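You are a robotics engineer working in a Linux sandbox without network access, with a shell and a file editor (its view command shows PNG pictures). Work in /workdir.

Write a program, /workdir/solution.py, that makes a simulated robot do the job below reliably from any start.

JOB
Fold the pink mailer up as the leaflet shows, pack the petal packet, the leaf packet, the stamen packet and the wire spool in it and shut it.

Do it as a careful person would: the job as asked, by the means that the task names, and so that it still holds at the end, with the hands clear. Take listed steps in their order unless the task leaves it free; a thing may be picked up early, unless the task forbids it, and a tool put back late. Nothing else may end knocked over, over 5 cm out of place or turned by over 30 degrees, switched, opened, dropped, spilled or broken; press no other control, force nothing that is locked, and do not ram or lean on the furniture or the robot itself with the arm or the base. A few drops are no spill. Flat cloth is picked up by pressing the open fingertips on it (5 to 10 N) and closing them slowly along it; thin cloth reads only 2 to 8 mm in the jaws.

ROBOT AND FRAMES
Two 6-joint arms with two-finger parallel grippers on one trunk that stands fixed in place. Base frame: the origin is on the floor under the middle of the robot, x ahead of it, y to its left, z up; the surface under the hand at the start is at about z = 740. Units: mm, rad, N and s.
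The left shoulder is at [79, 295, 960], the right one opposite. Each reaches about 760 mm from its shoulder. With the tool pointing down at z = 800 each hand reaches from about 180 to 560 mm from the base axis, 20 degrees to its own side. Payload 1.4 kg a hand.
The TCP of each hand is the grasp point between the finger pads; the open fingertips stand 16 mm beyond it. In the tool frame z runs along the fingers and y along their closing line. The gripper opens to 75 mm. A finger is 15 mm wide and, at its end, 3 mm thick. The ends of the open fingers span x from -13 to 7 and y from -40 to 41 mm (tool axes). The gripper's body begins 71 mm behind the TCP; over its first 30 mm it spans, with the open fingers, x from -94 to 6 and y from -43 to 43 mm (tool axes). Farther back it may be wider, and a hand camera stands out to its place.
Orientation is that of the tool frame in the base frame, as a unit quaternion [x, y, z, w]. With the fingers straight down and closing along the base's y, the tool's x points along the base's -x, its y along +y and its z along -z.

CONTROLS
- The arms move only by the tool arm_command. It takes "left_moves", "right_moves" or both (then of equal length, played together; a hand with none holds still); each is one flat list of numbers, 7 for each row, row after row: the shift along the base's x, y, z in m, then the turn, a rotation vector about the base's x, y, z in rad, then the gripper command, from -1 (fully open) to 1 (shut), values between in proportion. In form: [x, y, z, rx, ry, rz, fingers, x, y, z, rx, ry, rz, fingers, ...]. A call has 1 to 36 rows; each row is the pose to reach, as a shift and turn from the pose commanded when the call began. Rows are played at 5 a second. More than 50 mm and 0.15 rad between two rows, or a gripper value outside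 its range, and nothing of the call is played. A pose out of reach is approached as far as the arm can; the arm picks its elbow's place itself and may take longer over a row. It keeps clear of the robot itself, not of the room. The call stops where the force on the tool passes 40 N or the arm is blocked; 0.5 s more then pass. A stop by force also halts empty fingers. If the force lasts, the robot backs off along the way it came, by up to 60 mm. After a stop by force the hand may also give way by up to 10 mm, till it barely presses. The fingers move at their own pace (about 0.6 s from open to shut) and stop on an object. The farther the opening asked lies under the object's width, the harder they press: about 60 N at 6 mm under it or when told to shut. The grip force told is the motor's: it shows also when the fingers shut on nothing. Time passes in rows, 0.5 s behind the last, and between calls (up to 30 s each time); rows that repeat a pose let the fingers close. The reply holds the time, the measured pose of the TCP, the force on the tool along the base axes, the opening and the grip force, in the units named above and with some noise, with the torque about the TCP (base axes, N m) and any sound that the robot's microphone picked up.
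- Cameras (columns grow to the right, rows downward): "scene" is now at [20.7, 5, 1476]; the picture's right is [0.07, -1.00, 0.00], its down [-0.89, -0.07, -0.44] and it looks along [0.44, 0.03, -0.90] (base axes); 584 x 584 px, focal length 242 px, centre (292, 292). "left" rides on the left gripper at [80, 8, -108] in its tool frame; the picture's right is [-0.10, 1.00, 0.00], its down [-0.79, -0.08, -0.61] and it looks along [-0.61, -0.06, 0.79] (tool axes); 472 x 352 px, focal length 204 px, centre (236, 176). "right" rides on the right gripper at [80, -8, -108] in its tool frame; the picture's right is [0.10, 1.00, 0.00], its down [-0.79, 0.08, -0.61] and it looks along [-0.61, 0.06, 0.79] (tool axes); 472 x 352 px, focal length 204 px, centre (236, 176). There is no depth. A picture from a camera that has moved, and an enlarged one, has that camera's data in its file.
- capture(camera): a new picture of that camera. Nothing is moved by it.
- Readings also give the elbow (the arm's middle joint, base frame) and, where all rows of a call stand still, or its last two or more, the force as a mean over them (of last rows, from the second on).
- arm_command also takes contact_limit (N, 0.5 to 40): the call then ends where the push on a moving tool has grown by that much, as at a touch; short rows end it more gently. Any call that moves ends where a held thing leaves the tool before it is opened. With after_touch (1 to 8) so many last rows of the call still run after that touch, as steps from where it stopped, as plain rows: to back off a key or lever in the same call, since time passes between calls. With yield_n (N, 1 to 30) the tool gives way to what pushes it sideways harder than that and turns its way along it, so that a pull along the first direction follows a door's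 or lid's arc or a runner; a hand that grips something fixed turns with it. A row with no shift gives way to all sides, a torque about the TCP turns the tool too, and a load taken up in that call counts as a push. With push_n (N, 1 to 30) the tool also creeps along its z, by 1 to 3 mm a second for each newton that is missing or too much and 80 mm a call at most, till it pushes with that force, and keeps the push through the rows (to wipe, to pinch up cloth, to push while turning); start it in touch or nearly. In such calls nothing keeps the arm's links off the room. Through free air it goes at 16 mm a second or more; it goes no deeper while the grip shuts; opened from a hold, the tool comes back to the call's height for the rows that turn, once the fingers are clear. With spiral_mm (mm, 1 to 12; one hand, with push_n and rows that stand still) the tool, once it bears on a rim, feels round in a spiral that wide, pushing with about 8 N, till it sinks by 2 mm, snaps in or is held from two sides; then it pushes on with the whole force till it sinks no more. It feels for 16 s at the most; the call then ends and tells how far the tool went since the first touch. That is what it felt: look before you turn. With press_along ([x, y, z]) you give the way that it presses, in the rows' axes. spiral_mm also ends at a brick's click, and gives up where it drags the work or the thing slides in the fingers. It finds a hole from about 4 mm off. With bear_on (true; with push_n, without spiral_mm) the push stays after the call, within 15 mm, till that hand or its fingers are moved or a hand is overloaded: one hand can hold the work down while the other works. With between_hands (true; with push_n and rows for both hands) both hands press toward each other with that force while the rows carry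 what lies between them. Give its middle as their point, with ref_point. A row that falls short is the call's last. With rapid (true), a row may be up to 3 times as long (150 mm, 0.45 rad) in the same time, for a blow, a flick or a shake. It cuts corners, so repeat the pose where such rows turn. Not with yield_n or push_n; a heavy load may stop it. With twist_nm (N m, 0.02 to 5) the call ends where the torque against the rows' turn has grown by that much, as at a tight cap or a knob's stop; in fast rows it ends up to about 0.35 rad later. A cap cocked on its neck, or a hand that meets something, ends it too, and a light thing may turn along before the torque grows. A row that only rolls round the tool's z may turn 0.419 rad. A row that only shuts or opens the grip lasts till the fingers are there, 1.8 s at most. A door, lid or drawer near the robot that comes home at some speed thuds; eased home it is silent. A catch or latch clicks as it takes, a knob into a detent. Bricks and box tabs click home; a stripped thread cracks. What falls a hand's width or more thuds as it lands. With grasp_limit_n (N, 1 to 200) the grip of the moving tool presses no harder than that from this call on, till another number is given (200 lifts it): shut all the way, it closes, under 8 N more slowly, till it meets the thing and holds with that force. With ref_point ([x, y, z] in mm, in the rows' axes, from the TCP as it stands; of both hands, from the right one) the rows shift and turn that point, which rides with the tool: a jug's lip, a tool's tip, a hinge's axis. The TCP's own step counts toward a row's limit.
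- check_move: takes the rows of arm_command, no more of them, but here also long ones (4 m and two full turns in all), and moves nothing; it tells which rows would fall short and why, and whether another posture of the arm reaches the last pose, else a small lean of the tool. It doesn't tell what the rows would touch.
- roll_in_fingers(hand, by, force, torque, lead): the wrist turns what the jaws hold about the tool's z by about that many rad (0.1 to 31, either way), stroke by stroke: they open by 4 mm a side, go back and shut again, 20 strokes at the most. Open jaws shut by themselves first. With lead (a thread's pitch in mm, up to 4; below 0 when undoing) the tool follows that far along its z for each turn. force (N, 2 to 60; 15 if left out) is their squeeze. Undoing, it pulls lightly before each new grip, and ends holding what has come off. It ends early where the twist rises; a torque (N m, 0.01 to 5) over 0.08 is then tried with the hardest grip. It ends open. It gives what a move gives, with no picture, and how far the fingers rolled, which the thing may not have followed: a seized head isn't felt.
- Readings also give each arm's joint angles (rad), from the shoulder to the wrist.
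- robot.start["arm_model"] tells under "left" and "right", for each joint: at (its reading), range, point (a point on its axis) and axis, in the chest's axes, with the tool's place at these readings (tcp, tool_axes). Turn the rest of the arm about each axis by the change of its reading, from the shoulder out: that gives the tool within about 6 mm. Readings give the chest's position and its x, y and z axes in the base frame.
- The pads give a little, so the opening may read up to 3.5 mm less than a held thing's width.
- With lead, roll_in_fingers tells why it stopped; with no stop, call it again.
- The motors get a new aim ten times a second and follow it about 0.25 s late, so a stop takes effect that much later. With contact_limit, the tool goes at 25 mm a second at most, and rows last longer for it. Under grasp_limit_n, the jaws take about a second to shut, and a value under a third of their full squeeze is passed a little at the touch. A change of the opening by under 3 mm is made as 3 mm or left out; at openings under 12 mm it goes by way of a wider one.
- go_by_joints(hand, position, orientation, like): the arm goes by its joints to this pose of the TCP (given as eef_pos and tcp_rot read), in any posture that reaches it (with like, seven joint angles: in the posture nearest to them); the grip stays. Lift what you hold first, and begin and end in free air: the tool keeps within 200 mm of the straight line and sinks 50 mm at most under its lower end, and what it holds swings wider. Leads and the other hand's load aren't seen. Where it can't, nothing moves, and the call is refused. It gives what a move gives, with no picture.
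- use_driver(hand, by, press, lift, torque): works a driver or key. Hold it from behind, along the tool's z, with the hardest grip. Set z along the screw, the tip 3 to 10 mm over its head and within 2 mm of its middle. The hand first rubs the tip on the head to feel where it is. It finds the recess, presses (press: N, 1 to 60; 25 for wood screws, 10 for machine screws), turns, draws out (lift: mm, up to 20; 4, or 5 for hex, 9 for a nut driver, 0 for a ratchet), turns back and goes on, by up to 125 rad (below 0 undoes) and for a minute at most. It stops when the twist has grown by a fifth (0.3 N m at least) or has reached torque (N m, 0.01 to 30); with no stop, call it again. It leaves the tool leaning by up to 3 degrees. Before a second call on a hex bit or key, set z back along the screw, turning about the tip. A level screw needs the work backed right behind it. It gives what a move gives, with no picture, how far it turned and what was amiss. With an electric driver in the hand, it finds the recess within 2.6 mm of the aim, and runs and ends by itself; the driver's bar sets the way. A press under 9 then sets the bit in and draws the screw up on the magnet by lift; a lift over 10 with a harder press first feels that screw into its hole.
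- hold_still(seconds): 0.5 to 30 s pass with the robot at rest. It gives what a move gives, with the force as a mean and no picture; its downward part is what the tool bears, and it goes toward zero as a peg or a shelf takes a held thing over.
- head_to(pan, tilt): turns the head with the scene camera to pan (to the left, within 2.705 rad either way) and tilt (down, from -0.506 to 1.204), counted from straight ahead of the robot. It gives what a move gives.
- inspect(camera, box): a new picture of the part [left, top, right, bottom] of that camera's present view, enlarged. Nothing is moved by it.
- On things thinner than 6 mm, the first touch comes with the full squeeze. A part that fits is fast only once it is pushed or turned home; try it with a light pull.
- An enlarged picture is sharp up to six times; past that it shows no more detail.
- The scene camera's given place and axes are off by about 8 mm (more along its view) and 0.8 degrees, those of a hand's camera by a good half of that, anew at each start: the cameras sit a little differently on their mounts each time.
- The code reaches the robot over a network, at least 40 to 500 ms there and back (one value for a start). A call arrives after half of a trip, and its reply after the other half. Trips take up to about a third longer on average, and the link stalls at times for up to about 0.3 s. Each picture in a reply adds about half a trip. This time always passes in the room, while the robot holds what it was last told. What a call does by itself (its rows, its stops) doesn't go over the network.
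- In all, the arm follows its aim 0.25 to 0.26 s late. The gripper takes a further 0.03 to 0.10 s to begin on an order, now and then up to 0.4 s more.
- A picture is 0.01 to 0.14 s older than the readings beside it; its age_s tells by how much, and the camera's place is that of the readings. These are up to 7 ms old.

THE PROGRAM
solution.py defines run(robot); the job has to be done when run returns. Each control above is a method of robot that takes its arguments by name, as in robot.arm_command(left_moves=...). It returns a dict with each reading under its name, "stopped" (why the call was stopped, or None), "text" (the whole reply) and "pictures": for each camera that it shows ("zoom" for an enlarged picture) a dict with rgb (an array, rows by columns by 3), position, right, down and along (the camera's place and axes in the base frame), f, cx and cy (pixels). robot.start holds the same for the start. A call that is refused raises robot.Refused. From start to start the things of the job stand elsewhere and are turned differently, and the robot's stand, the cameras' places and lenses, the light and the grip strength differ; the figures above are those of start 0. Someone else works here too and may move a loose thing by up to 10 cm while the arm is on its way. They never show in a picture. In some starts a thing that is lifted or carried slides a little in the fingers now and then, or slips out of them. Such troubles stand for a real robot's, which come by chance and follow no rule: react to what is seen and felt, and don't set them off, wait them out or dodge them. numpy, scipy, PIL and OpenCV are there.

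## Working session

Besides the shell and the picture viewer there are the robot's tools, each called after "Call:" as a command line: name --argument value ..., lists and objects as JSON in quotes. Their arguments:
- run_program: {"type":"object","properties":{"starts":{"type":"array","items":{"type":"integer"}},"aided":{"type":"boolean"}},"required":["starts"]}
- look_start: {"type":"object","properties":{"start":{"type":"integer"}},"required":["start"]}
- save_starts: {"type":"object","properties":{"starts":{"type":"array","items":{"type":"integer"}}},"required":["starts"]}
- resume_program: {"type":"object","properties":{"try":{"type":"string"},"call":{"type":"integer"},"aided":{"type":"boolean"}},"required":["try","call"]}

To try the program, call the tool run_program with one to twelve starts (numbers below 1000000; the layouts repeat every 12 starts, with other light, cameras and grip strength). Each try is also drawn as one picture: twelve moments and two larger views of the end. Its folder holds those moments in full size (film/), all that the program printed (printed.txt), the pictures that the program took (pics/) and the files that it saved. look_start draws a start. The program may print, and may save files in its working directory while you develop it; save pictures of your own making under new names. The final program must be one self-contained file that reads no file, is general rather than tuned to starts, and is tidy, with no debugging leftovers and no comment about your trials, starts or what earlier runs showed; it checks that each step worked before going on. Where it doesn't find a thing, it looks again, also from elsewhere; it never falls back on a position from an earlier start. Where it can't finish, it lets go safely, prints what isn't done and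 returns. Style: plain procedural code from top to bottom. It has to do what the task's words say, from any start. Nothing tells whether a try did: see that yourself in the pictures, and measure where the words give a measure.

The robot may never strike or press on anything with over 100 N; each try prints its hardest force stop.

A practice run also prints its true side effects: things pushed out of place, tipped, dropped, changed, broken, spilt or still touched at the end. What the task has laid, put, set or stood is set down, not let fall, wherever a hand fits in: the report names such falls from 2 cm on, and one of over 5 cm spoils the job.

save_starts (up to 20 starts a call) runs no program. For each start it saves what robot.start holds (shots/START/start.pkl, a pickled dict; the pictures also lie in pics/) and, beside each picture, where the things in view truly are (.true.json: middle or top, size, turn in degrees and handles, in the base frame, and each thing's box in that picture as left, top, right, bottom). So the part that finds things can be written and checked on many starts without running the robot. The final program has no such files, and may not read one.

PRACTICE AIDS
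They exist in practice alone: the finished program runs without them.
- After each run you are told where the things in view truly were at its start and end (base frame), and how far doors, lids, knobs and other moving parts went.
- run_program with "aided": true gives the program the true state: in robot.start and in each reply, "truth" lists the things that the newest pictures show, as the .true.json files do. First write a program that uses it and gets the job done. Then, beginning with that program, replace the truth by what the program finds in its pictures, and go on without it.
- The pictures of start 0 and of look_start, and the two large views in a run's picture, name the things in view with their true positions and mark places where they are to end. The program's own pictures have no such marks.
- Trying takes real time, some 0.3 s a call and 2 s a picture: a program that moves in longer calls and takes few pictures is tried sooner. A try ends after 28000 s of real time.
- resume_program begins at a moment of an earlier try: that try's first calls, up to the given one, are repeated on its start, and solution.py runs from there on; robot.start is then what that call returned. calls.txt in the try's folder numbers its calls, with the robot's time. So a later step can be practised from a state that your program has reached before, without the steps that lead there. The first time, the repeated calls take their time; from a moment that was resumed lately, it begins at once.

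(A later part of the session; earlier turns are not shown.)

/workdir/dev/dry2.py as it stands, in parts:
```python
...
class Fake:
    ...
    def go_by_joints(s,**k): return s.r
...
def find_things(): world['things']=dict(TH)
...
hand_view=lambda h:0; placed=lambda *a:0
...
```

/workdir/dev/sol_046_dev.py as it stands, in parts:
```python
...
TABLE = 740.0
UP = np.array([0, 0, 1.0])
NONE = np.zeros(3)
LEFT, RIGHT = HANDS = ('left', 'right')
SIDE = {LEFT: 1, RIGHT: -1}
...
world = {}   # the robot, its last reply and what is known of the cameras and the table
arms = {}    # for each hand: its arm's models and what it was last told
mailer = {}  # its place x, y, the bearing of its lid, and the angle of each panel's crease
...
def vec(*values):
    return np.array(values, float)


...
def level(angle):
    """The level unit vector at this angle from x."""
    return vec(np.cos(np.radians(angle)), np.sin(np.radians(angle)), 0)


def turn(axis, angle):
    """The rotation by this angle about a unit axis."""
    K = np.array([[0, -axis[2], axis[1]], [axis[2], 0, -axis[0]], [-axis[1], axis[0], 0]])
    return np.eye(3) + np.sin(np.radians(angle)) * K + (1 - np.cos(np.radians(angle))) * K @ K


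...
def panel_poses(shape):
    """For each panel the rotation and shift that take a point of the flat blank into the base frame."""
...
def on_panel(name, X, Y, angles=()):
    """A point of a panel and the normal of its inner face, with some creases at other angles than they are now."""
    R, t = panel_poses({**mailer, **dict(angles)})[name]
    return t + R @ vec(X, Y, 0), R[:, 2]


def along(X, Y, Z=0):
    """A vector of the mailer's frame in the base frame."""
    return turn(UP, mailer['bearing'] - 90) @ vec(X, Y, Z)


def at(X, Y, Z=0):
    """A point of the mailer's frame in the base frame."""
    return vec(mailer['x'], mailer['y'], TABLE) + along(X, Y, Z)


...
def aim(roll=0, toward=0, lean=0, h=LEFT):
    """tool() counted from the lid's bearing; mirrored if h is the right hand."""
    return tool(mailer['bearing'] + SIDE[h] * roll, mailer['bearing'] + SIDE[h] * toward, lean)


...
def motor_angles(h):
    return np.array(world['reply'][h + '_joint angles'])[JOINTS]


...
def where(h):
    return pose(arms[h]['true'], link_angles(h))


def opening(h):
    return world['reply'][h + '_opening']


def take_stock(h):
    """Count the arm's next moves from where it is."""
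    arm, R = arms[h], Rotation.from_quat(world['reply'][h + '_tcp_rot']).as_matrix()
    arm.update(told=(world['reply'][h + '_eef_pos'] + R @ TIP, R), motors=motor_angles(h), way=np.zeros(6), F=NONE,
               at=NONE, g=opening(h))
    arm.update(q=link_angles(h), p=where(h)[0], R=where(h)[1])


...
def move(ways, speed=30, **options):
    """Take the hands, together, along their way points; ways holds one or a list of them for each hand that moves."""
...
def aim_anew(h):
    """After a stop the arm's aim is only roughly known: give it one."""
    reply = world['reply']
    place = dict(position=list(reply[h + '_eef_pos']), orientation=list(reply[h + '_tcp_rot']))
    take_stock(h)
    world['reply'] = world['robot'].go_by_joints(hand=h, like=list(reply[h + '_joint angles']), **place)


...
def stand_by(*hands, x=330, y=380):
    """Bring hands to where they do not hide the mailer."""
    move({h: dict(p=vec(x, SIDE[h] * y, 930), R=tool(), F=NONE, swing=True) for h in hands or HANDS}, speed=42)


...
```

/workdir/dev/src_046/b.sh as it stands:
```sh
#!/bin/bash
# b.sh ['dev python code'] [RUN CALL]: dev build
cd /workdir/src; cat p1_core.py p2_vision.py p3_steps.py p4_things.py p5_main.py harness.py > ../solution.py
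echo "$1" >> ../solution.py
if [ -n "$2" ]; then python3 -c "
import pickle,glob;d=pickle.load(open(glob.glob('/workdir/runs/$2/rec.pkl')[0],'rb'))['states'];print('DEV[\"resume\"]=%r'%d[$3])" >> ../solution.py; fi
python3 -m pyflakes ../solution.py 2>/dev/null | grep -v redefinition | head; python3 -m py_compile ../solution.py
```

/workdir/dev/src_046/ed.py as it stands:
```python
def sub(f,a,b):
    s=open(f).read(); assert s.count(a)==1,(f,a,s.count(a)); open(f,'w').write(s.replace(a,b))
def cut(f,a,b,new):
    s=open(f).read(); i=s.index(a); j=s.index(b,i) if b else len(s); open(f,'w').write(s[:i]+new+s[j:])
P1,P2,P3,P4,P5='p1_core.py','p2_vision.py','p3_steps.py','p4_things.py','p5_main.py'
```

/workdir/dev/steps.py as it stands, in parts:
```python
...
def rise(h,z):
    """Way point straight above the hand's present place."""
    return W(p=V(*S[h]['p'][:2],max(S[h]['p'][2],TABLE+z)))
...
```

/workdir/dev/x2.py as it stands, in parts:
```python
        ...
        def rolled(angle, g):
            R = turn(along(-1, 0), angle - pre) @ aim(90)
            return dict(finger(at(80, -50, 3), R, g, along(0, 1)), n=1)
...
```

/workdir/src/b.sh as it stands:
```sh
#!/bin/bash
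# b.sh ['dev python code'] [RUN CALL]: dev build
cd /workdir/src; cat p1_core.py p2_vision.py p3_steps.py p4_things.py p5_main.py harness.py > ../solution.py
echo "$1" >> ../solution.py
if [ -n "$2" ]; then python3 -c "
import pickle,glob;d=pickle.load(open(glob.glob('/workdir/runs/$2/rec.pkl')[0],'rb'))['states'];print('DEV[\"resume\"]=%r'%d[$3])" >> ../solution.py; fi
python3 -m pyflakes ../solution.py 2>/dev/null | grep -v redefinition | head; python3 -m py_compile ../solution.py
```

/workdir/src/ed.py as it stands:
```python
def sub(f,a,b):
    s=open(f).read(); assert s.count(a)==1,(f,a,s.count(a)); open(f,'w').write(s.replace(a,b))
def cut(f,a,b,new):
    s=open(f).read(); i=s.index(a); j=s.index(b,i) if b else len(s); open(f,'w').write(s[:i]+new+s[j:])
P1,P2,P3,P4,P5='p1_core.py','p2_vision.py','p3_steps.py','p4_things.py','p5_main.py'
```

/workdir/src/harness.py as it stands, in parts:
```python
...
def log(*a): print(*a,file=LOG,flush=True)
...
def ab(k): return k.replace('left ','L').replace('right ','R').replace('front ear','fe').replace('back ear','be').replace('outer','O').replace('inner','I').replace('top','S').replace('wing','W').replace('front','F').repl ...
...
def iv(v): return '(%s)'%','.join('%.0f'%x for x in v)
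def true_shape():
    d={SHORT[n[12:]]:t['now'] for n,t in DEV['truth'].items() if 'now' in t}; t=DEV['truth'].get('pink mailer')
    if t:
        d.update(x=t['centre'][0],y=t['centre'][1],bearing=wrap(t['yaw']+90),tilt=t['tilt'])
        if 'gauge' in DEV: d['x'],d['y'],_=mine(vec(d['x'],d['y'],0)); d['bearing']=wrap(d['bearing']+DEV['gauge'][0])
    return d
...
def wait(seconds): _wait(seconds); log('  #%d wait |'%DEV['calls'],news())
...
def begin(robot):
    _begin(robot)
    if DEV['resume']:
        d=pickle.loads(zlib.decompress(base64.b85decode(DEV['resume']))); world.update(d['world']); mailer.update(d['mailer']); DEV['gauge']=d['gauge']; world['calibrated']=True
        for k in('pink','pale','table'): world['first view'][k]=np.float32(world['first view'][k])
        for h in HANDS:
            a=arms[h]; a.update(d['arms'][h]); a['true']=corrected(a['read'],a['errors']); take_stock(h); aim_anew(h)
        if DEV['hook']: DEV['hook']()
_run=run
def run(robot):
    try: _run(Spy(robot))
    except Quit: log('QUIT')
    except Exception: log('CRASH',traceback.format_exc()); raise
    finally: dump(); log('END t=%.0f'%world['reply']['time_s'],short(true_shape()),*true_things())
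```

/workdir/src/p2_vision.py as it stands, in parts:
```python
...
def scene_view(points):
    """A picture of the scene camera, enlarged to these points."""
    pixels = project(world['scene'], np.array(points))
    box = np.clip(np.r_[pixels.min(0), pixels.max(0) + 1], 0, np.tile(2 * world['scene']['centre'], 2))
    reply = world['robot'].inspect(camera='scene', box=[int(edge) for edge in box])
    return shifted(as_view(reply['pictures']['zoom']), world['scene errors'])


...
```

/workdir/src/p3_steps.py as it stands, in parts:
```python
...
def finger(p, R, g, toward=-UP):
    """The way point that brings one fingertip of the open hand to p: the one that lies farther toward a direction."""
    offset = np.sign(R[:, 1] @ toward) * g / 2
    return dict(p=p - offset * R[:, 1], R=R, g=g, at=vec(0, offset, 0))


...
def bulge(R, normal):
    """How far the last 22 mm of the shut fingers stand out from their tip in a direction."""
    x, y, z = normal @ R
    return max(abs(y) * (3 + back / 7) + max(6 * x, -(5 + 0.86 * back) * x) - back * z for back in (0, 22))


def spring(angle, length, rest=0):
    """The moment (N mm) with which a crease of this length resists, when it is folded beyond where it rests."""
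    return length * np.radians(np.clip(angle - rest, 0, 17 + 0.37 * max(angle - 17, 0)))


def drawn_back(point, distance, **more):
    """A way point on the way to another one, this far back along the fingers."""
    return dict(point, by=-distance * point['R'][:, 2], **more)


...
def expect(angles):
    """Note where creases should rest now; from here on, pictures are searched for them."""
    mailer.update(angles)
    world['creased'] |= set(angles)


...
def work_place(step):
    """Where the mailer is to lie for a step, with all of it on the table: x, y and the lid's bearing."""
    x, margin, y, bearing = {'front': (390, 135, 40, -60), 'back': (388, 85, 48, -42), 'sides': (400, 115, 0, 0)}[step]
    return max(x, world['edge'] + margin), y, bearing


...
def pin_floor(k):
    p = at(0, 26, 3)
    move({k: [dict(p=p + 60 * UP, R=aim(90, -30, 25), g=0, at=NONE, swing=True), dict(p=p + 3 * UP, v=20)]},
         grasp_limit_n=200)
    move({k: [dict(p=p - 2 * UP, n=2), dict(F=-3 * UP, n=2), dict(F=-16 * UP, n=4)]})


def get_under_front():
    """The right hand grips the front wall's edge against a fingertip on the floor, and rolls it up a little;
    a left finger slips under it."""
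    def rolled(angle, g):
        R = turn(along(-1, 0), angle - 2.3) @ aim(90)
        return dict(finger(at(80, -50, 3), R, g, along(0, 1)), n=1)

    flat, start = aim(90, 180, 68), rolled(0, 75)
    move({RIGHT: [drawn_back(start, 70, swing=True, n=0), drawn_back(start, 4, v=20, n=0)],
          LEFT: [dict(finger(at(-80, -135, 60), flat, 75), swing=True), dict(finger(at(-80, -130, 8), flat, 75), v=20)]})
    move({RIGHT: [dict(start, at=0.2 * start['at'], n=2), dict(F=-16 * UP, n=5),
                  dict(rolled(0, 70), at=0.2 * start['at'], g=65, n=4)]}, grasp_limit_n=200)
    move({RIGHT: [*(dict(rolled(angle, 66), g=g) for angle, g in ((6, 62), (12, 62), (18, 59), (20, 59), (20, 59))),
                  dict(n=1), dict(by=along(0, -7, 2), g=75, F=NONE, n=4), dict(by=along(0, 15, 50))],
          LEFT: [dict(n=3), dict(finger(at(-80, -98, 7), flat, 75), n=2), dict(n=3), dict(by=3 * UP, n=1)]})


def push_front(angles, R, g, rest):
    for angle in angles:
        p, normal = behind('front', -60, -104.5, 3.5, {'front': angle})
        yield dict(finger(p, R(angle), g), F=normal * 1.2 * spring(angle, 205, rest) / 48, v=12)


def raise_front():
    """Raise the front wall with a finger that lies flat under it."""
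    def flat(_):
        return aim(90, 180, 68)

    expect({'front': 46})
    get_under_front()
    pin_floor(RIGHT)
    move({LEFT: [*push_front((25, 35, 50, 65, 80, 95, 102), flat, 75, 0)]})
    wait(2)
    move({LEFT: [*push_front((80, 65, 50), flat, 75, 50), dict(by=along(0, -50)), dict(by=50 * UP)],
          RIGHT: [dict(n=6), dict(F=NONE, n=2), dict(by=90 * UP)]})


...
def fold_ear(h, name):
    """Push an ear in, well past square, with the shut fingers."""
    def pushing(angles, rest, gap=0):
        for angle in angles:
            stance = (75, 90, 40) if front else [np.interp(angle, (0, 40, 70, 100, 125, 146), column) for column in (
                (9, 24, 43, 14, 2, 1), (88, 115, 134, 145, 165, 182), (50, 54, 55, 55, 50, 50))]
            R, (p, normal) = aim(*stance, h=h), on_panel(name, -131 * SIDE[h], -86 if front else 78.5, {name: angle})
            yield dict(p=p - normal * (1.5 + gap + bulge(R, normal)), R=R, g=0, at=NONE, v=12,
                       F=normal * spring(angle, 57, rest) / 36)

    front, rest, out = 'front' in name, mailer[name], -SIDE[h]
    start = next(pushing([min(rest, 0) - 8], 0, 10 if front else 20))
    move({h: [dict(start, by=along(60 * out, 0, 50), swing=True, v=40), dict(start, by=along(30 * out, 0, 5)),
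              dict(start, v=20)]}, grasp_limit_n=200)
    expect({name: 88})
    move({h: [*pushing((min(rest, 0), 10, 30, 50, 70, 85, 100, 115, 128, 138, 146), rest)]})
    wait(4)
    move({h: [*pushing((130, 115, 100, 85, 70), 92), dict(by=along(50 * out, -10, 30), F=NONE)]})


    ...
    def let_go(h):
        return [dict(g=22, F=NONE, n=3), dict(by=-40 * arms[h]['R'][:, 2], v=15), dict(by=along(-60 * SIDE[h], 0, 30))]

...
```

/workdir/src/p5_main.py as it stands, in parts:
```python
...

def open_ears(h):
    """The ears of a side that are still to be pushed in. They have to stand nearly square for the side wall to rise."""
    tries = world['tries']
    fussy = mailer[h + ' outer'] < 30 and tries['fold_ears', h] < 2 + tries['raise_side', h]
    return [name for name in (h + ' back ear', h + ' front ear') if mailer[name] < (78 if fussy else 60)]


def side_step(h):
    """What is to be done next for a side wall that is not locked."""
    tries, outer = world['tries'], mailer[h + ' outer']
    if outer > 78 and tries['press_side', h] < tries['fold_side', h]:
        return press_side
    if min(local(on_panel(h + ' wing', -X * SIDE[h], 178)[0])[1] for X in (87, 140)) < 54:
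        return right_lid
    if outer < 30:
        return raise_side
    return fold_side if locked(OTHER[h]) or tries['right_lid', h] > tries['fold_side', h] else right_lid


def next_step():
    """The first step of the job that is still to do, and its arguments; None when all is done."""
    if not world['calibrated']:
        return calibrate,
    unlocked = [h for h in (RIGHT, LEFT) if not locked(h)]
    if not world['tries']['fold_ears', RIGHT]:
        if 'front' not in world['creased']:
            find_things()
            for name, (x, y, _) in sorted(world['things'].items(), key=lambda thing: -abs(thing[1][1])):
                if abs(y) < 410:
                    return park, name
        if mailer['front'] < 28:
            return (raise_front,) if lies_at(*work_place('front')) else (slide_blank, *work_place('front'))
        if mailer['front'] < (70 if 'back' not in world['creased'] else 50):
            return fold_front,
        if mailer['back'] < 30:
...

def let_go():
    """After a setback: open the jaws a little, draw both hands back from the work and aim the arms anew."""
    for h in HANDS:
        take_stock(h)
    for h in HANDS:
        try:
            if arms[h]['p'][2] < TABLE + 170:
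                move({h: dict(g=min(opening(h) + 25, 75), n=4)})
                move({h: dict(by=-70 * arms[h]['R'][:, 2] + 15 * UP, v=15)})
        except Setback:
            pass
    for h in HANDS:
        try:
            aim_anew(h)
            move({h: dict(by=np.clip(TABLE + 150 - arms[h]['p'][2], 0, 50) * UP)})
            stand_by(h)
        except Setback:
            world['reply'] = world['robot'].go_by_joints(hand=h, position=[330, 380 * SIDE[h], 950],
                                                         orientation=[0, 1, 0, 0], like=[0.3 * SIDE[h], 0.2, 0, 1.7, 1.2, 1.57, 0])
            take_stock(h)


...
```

```bash
cd /workdir; tail -9 runs/047_start2/log.txt | cut -c1-170; for s in 4 10 11; do grep -A40 "STEP raise_side right" runs/047_start$s/log.txt | grep "LOOK\|fold_side:[23][0-9]\|right_lid:1[14]" | sed -E 's/^LOOK #[0-9]+ t=[0-9]+ F=[0-9]+ (K=[0-9]+).*\| ERR/LOOK \1 ERR/' | grep -v "fold_side:2[37]\|fold_side:3[45]" | head -7 | sed -E 's/ l\(.*\|/ |/' | cut -c1-100; echo; done
```

```text
  #505 let_go:8 l(-105,-25,13) e(-11,25,-89) g34 f6 | 
  #506 let_go:7 r(47,-68,7) e(7,-8,-15) g27 f7 | RI=88 RS=91 x=386 y=8 b=5
  #507 let_go:8 r(109,-92,66) e(30,-30,-29) g27 f2 | x=367 y=3 b=2
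  #509 let_go:14 l(-107,-50,50) e(0,1,-1) g34 f3 | LI=98 y=6
  #512 let_go:14 r(113,-93,117) e(-1,0,0) g27 f2 | x=366 y=21 b=-1
LOOK #515 t=1287 F=90 K=90 lid=1 LO=90 LS=81 LI=99 Lfe=90 Lbe=90 LW=-2 RO=90 RS=81 RI=99 Rfe=90 Rbe=90 RW=-13 x=366 y=19 b=-2 u0.000 | ERR RI+11 RS-10 
  things pe(465,440,1) le(360,435,1) st(464,-437,-2) wi(287,-430,31) | true pe(463,445,9,1) le(358,441,8,0) st(466,-441,8,0) wi(287,-435,8,28)
QUIT
END t=1293 RW=-12 Rbe=90 Lbe=90 RI=88 RS=91 RO=90 K=89 LI=98 LS=82 LO=90 Rfe=90 F=89 Lfe=90 x=366 y=21 b=-1 pe(463,445,9,1) le(358,441,8,0) st(466,-441,8,0) wi(287,-435,8
LOOK K=70 ERR RS-4 
  #298 right_lid:11 r(109,71,127) e(1,-1,1) g2 f3 | F=87 K=90 lid=-7 RW=-26
  #299 right_lid:14 r(111,68,127) e(2,-1,-0) g2 f6 | K=86 lid=-3 RW=-13
LOOK K=90 ERR RS+6 K+4 LW-6 
  #312 fold_side:28 r(89,-7,32) e(-3,1,3) g27 f5 | RO=89 RS=95 RI=66
  #313 fold_side:29 r(93,-7,33) e(-2,1,-1) g9 f6 | RS=69 RI=111
  #314 fold_side:33 r(89,-4,38) e(-6,4,7) g9 f21 | RS=72 RI=108

LOOK K=72 ERR  
  #337 right_lid:11 r(109,71,126) e(2,-0,-0) g2 f2 | K=88 lid=-7 RW=-27
  #338 right_lid:14 r(111,67,127) e(1,-2,-0) g2 f4 | K=86 lid=-3 RW=-13
LOOK K=88 ERR  
  #351 fold_side:28 r(90,-7,31) e(-2,1,2) g26 f6 | RS=96 RI=66
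  #352 fold_side:29 r(95,-9,32) e(-0,-1,-2) g9 f7 | RS=69 RI=111
  #353 fold_side:33 r(92,-5,35) e(-3,3,4) g9 f20 | RS=81 RI=100

LOOK K=70 ERR y-2 
  #328 right_lid:11 r(109,71,125) e(2,-0,-1) g2 f2 | RW=-26 K=90 lid=-7
  #329 right_lid:14 r(111,68,126) e(2,-1,-1) g2 f5 | RW=-12 K=86 lid=-3
LOOK K=87 ERR x+2 
  #342 fold_side:28 r(88,-8,32) e(-3,-0,3) g27 f5 | Rbe=90 RO=89 RI=72
  #343 fold_side:29 r(92,-10,33) e(-3,-2,-1) g9 f5 | RS=70 RI=110
  #344 fold_side:33 r(88,-7,35) e(-7,1,4) g9 f20 | RS=73 RI=107
```

```bash
cd /workdir/src; python3 - <<'E'
from ed import *
cut(P3,"    flat, start = aim(90, 180, 68), rolled(0, 75)","def push_front(",'''    flat, start = aim(90, 180, 68), rolled(0, 75)
    move({RIGHT: [drawn_back(start, 70, swing=True, n=0), drawn_back(start, 4, v=20, n=0)],
          LEFT: [dict(finger(at(-80, -135, 60), flat, 75), swing=True), dict(finger(at(-80, -129, 6), flat, 75), v=20)]})
    move({RIGHT: [dict(start, at=0.3 * start['at'], n=2), dict(F=-22 * UP, n=5),
                  dict(rolled(0, 70), at=0.3 * start['at'], g=63, n=4)]}, grasp_limit_n=200)
    move({RIGHT: [dict(rolled(angle, 66), g=g) for angle, g in ((6, 60), (12, 60), (16, 57))]})
    held = world['reply']['right_finger_force'] > 2.5
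    if held:
        move({LEFT: dict(finger(at(-80, -103, 5), flat, 75), n=4)})
    move({RIGHT: [dict(by=along(0, -7, 2), g=75, F=NONE, n=4), dict(by=along(0, 15, 50))]})
    return held


''')
sub(P3,"""    expect({'front': 46})
    get_under_front()
    pin_floor(RIGHT)
""","""    if not get_under_front():
        move({LEFT: dict(by=60 * UP)})
        return
    expect({'front': 46})
    pin_floor(RIGHT)
""")
sub(P3,"    a left finger slips under it.\"\"\"","    a left finger slips under it. Tells whether the grip held.\"\"\"")
sub(P3,"'sides': (400, 115, 0, 0)","'sides': (410, 115, 0, 0)")
sub(P3,"    expect({name: 88})\n","    expect({name: 88})\n    world['tries'][name] += 1\n")
cut(P5,"def open_ears(h):","def side_step(h):",'''def open_ears(h):
    """The ears of a side that are still to be pushed in; they have to stand nearly square for the side wall to rise.
    The push on the back ear may bend the front ear out again."""
    tries, names = world['tries'], [h + ' back ear', h + ' front ear']
    while names:
        fussy = mailer[h + ' outer'] < 30 and tries[names[0]] < 3 + tries['raise_side', h]
        if mailer[names[0]] < (77 if fussy else 60):
            break
        names.pop(0)
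    return names


''')
sub(P5,"""        if 'front' not in world['creased']:
            find_things()""","""        if not world['tries']['raise_front',]:
            find_things()""")
cut(P5,"def let_go():","def run(robot):",'''def let_go():
    """After a setback: take the load off both arms, open the jaws a little and draw the hands back from the work."""
    for stage in range(4):
        for h in HANDS:
            low = arms[h]['p'][2] < TABLE + 170
            try:
                if stage in (0, 2):
                    aim_anew(h)
                elif stage == 1 and low:
                    move({h: dict(g=min(opening(h) + 25, 75), n=4)})
                    move({h: dict(by=-70 * arms[h]['R'][:, 2] + 15 * UP, v=15)})
                elif stage == 3:
                    move({h: dict(by=50 * low * UP)})
                    stand_by(h)
            except (Setback, world['robot'].Refused) as setback:
                print(f'While the {h} hand drew back:', setback)


''')
sub(P1,"""    take_stock(h)
    world['reply'] = world['robot'].go_by_joints(hand=h, like=list(reply[h + '_joint angles']), **place)
""","""    take_stock(h)
    world['reply'] = world['robot'].go_by_joints(hand=h, like=list(reply[h + '_joint angles']), **place)
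""")
E
cd ..; cat > dev/x3.py <<'E'
def tip_on(h,name):
    s={**mailer,**true_shape()}; R,t=panel_poses(s)[name]; q=(where(h)[0]-t)@R
    return '%s=%.0f K=%.0f r%.0f h%.0f n%.0f'%(ab(name),s[name],s['back'],abs(q[0])-94.8,q[1]-56.5,q[2])
_fold_ear=fold_ear
def fold_ear(h,name):
    if 'front' in name: return
    def pushing(angles, rest, gap=0, v=12):
        for angle in angles:
            stance = [np.interp(angle, (0, 40, 70, 100, 125, 146), column) for column in (
                (9, 24, 43, 14, 2, 1), (88, 115, 134, 145, 165, 182), (50, 54, 55, 55, 50, 50))]
            R, (p, normal) = aim(*stance, h=h), on_panel(name, -131 * SIDE[h], 78.5, {name: angle})
            yield dict(p=p - normal * (1.5 + gap + bulge(R, normal)), R=R, g=0, at=NONE, v=v, F=normal * spring(angle, 57, rest) / 36)
    rest, out = mailer[name], -SIDE[h]
    start = next(pushing([min(rest, 0) - 8], 0, 20))
    move({h: [dict(start, by=along(60 * out, 0, 50), swing=True, v=40), dict(start, by=along(30 * out, 0, 5)), dict(start, v=20)]}, grasp_limit_n=200)
    expect({name: 88}); world['tries'][name]+=1; mailer[name]=rest
    for angles in ((min(rest,0),10,30),(50,),(70,),(85,100),(115,128),(138,146)):
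        move({h: [*pushing(angles, rest)]}); log('  EAR',angles[-1],tip_on(h,name))
        if angles[-1] in(30,50,70,146): hand_view(h); scene_view([at(90*out,40,40)+80*level(b) for b in(0,90,180,270)])
    mailer[name]=88
    wait(4)
    move({h: [*pushing((130, 115, 100, 85, 70), 92), dict(by=along(50 * out, -10, 30), F=NONE)]})
def open_ears(h): return [h+' back ear'] if mailer[h+' back ear']<70 and world['tries'][h+' back ear']<2 else []
def lagtest():
    h=RIGHT; stand_by()
    for d in(1,-1,1,-1):
      for n in(6,):
        q0=motor_angles(h); move({h:dict(R=turn(vec(0,1,0),-d*38)@arms[h]['R'],p=arms[h]['p']+vec(d*110,0,0),n=n)}); q1=motor_angles(h); wait(1.5); q2=motor_angles(h)
        log('LAG',iv((q1-q0)*1000/1.2),iv((q2-q1)*1000))
def stop(s):
    if s[0] in(raise_side,right_lid): lagtest(); return True
DEV['stop']=stop
E
python3 dev/dry2.py 3 2>&1 | tail -1; src/b.sh "$(cat dev/x3.py)"
```

```text
The mailer is folded, packed and shut.
```

```bash
cd /workdir && wc -l src/*.py && cat dev/x3.py
```

```text
    5 src/ed.py
  103 src/harness.py
  364 src/p1_core.py
  403 src/p2_vision.py
  465 src/p3_steps.py
  123 src/p4_things.py
  146 src/p5_main.py
   20 src/t_open.py
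 1629 total
def tip_on(h,name):
    s={**mailer,**true_shape()}; R,t=panel_poses(s)[name]; q=(where(h)[0]-t)@R
    return '%s=%.0f K=%.0f r%.0f h%.0f n%.0f'%(ab(name),s[name],s['back'],abs(q[0])-94.8,q[1]-56.5,q[2])
_fold_ear=fold_ear
def fold_ear(h,name):
    if 'front' in name: return
    def pushing(angles, rest, gap=0, v=12):
        for angle in angles:
            stance = [np.interp(angle, (0, 40, 70, 100, 125, 146), column) for column in (
                (9, 24, 43, 14, 2, 1), (88, 115, 134, 145, 165, 182), (50, 54, 55, 55, 50, 50))]
            R, (p, normal) = aim(*stance, h=h), on_panel(name, -131 * SIDE[h], 78.5, {name: angle})
            yield dict(p=p - normal * (1.5 + gap + bulge(R, normal)), R=R, g=0, at=NONE, v=v, F=normal * spring(angle, 57, rest) / 36)
    rest, out = mailer[name], -SIDE[h]
    start = next(pushing([min(rest, 0) - 8], 0, 20))
    move({h: [dict(start, by=along(60 * out, 0, 50), swing=True, v=40), dict(start, by=along(30 * out, 0, 5)), dict(start, v=20)]}, grasp_limit_n=200)
    expect({name: 88}); world['tries'][name]+=1; mailer[name]=rest
    for angles in ((min(rest,0),10,30),(50,),(70,),(85,100),(115,128),(138,146)):
        move({h: [*pushing(angles, rest)]}); log('  EAR',angles[-1],tip_on(h,name))
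        if angles[-1] in(30,50,70,146): hand_view(h); scene_view([at(90*out,40,40)+80*level(b) for b in(0,90,180,270)])
    mailer[name]=88
    wait(4)
    move({h: [*pushing((130, 115, 100, 85, 70), 92), dict(by=along(50 * out, -10, 30), F=NONE)]})
def open_ears(h): return [h+' back ear'] if mailer[h+' back ear']<70 and world['tries'][h+' back ear']<2 else []
def lagtest():
    h=RIGHT; stand_by()
    for d in(1,-1,1,-1):
      for n in(6,):
        q0=motor_angles(h); move({h:dict(R=turn(vec(0,1,0),-d*38)@arms[h]['R'],p=arms[h]['p']+vec(d*110,0,0),n=n)}); q1=motor_angles(h); wait(1.5); q2=motor_angles(h)
        log('LAG',iv((q1-q0)*1000/1.2),iv((q2-q1)*1000))
def stop(s):
    if s[0] in(raise_side,right_lid): lagtest(); return True
DEV['stop']=stop
```

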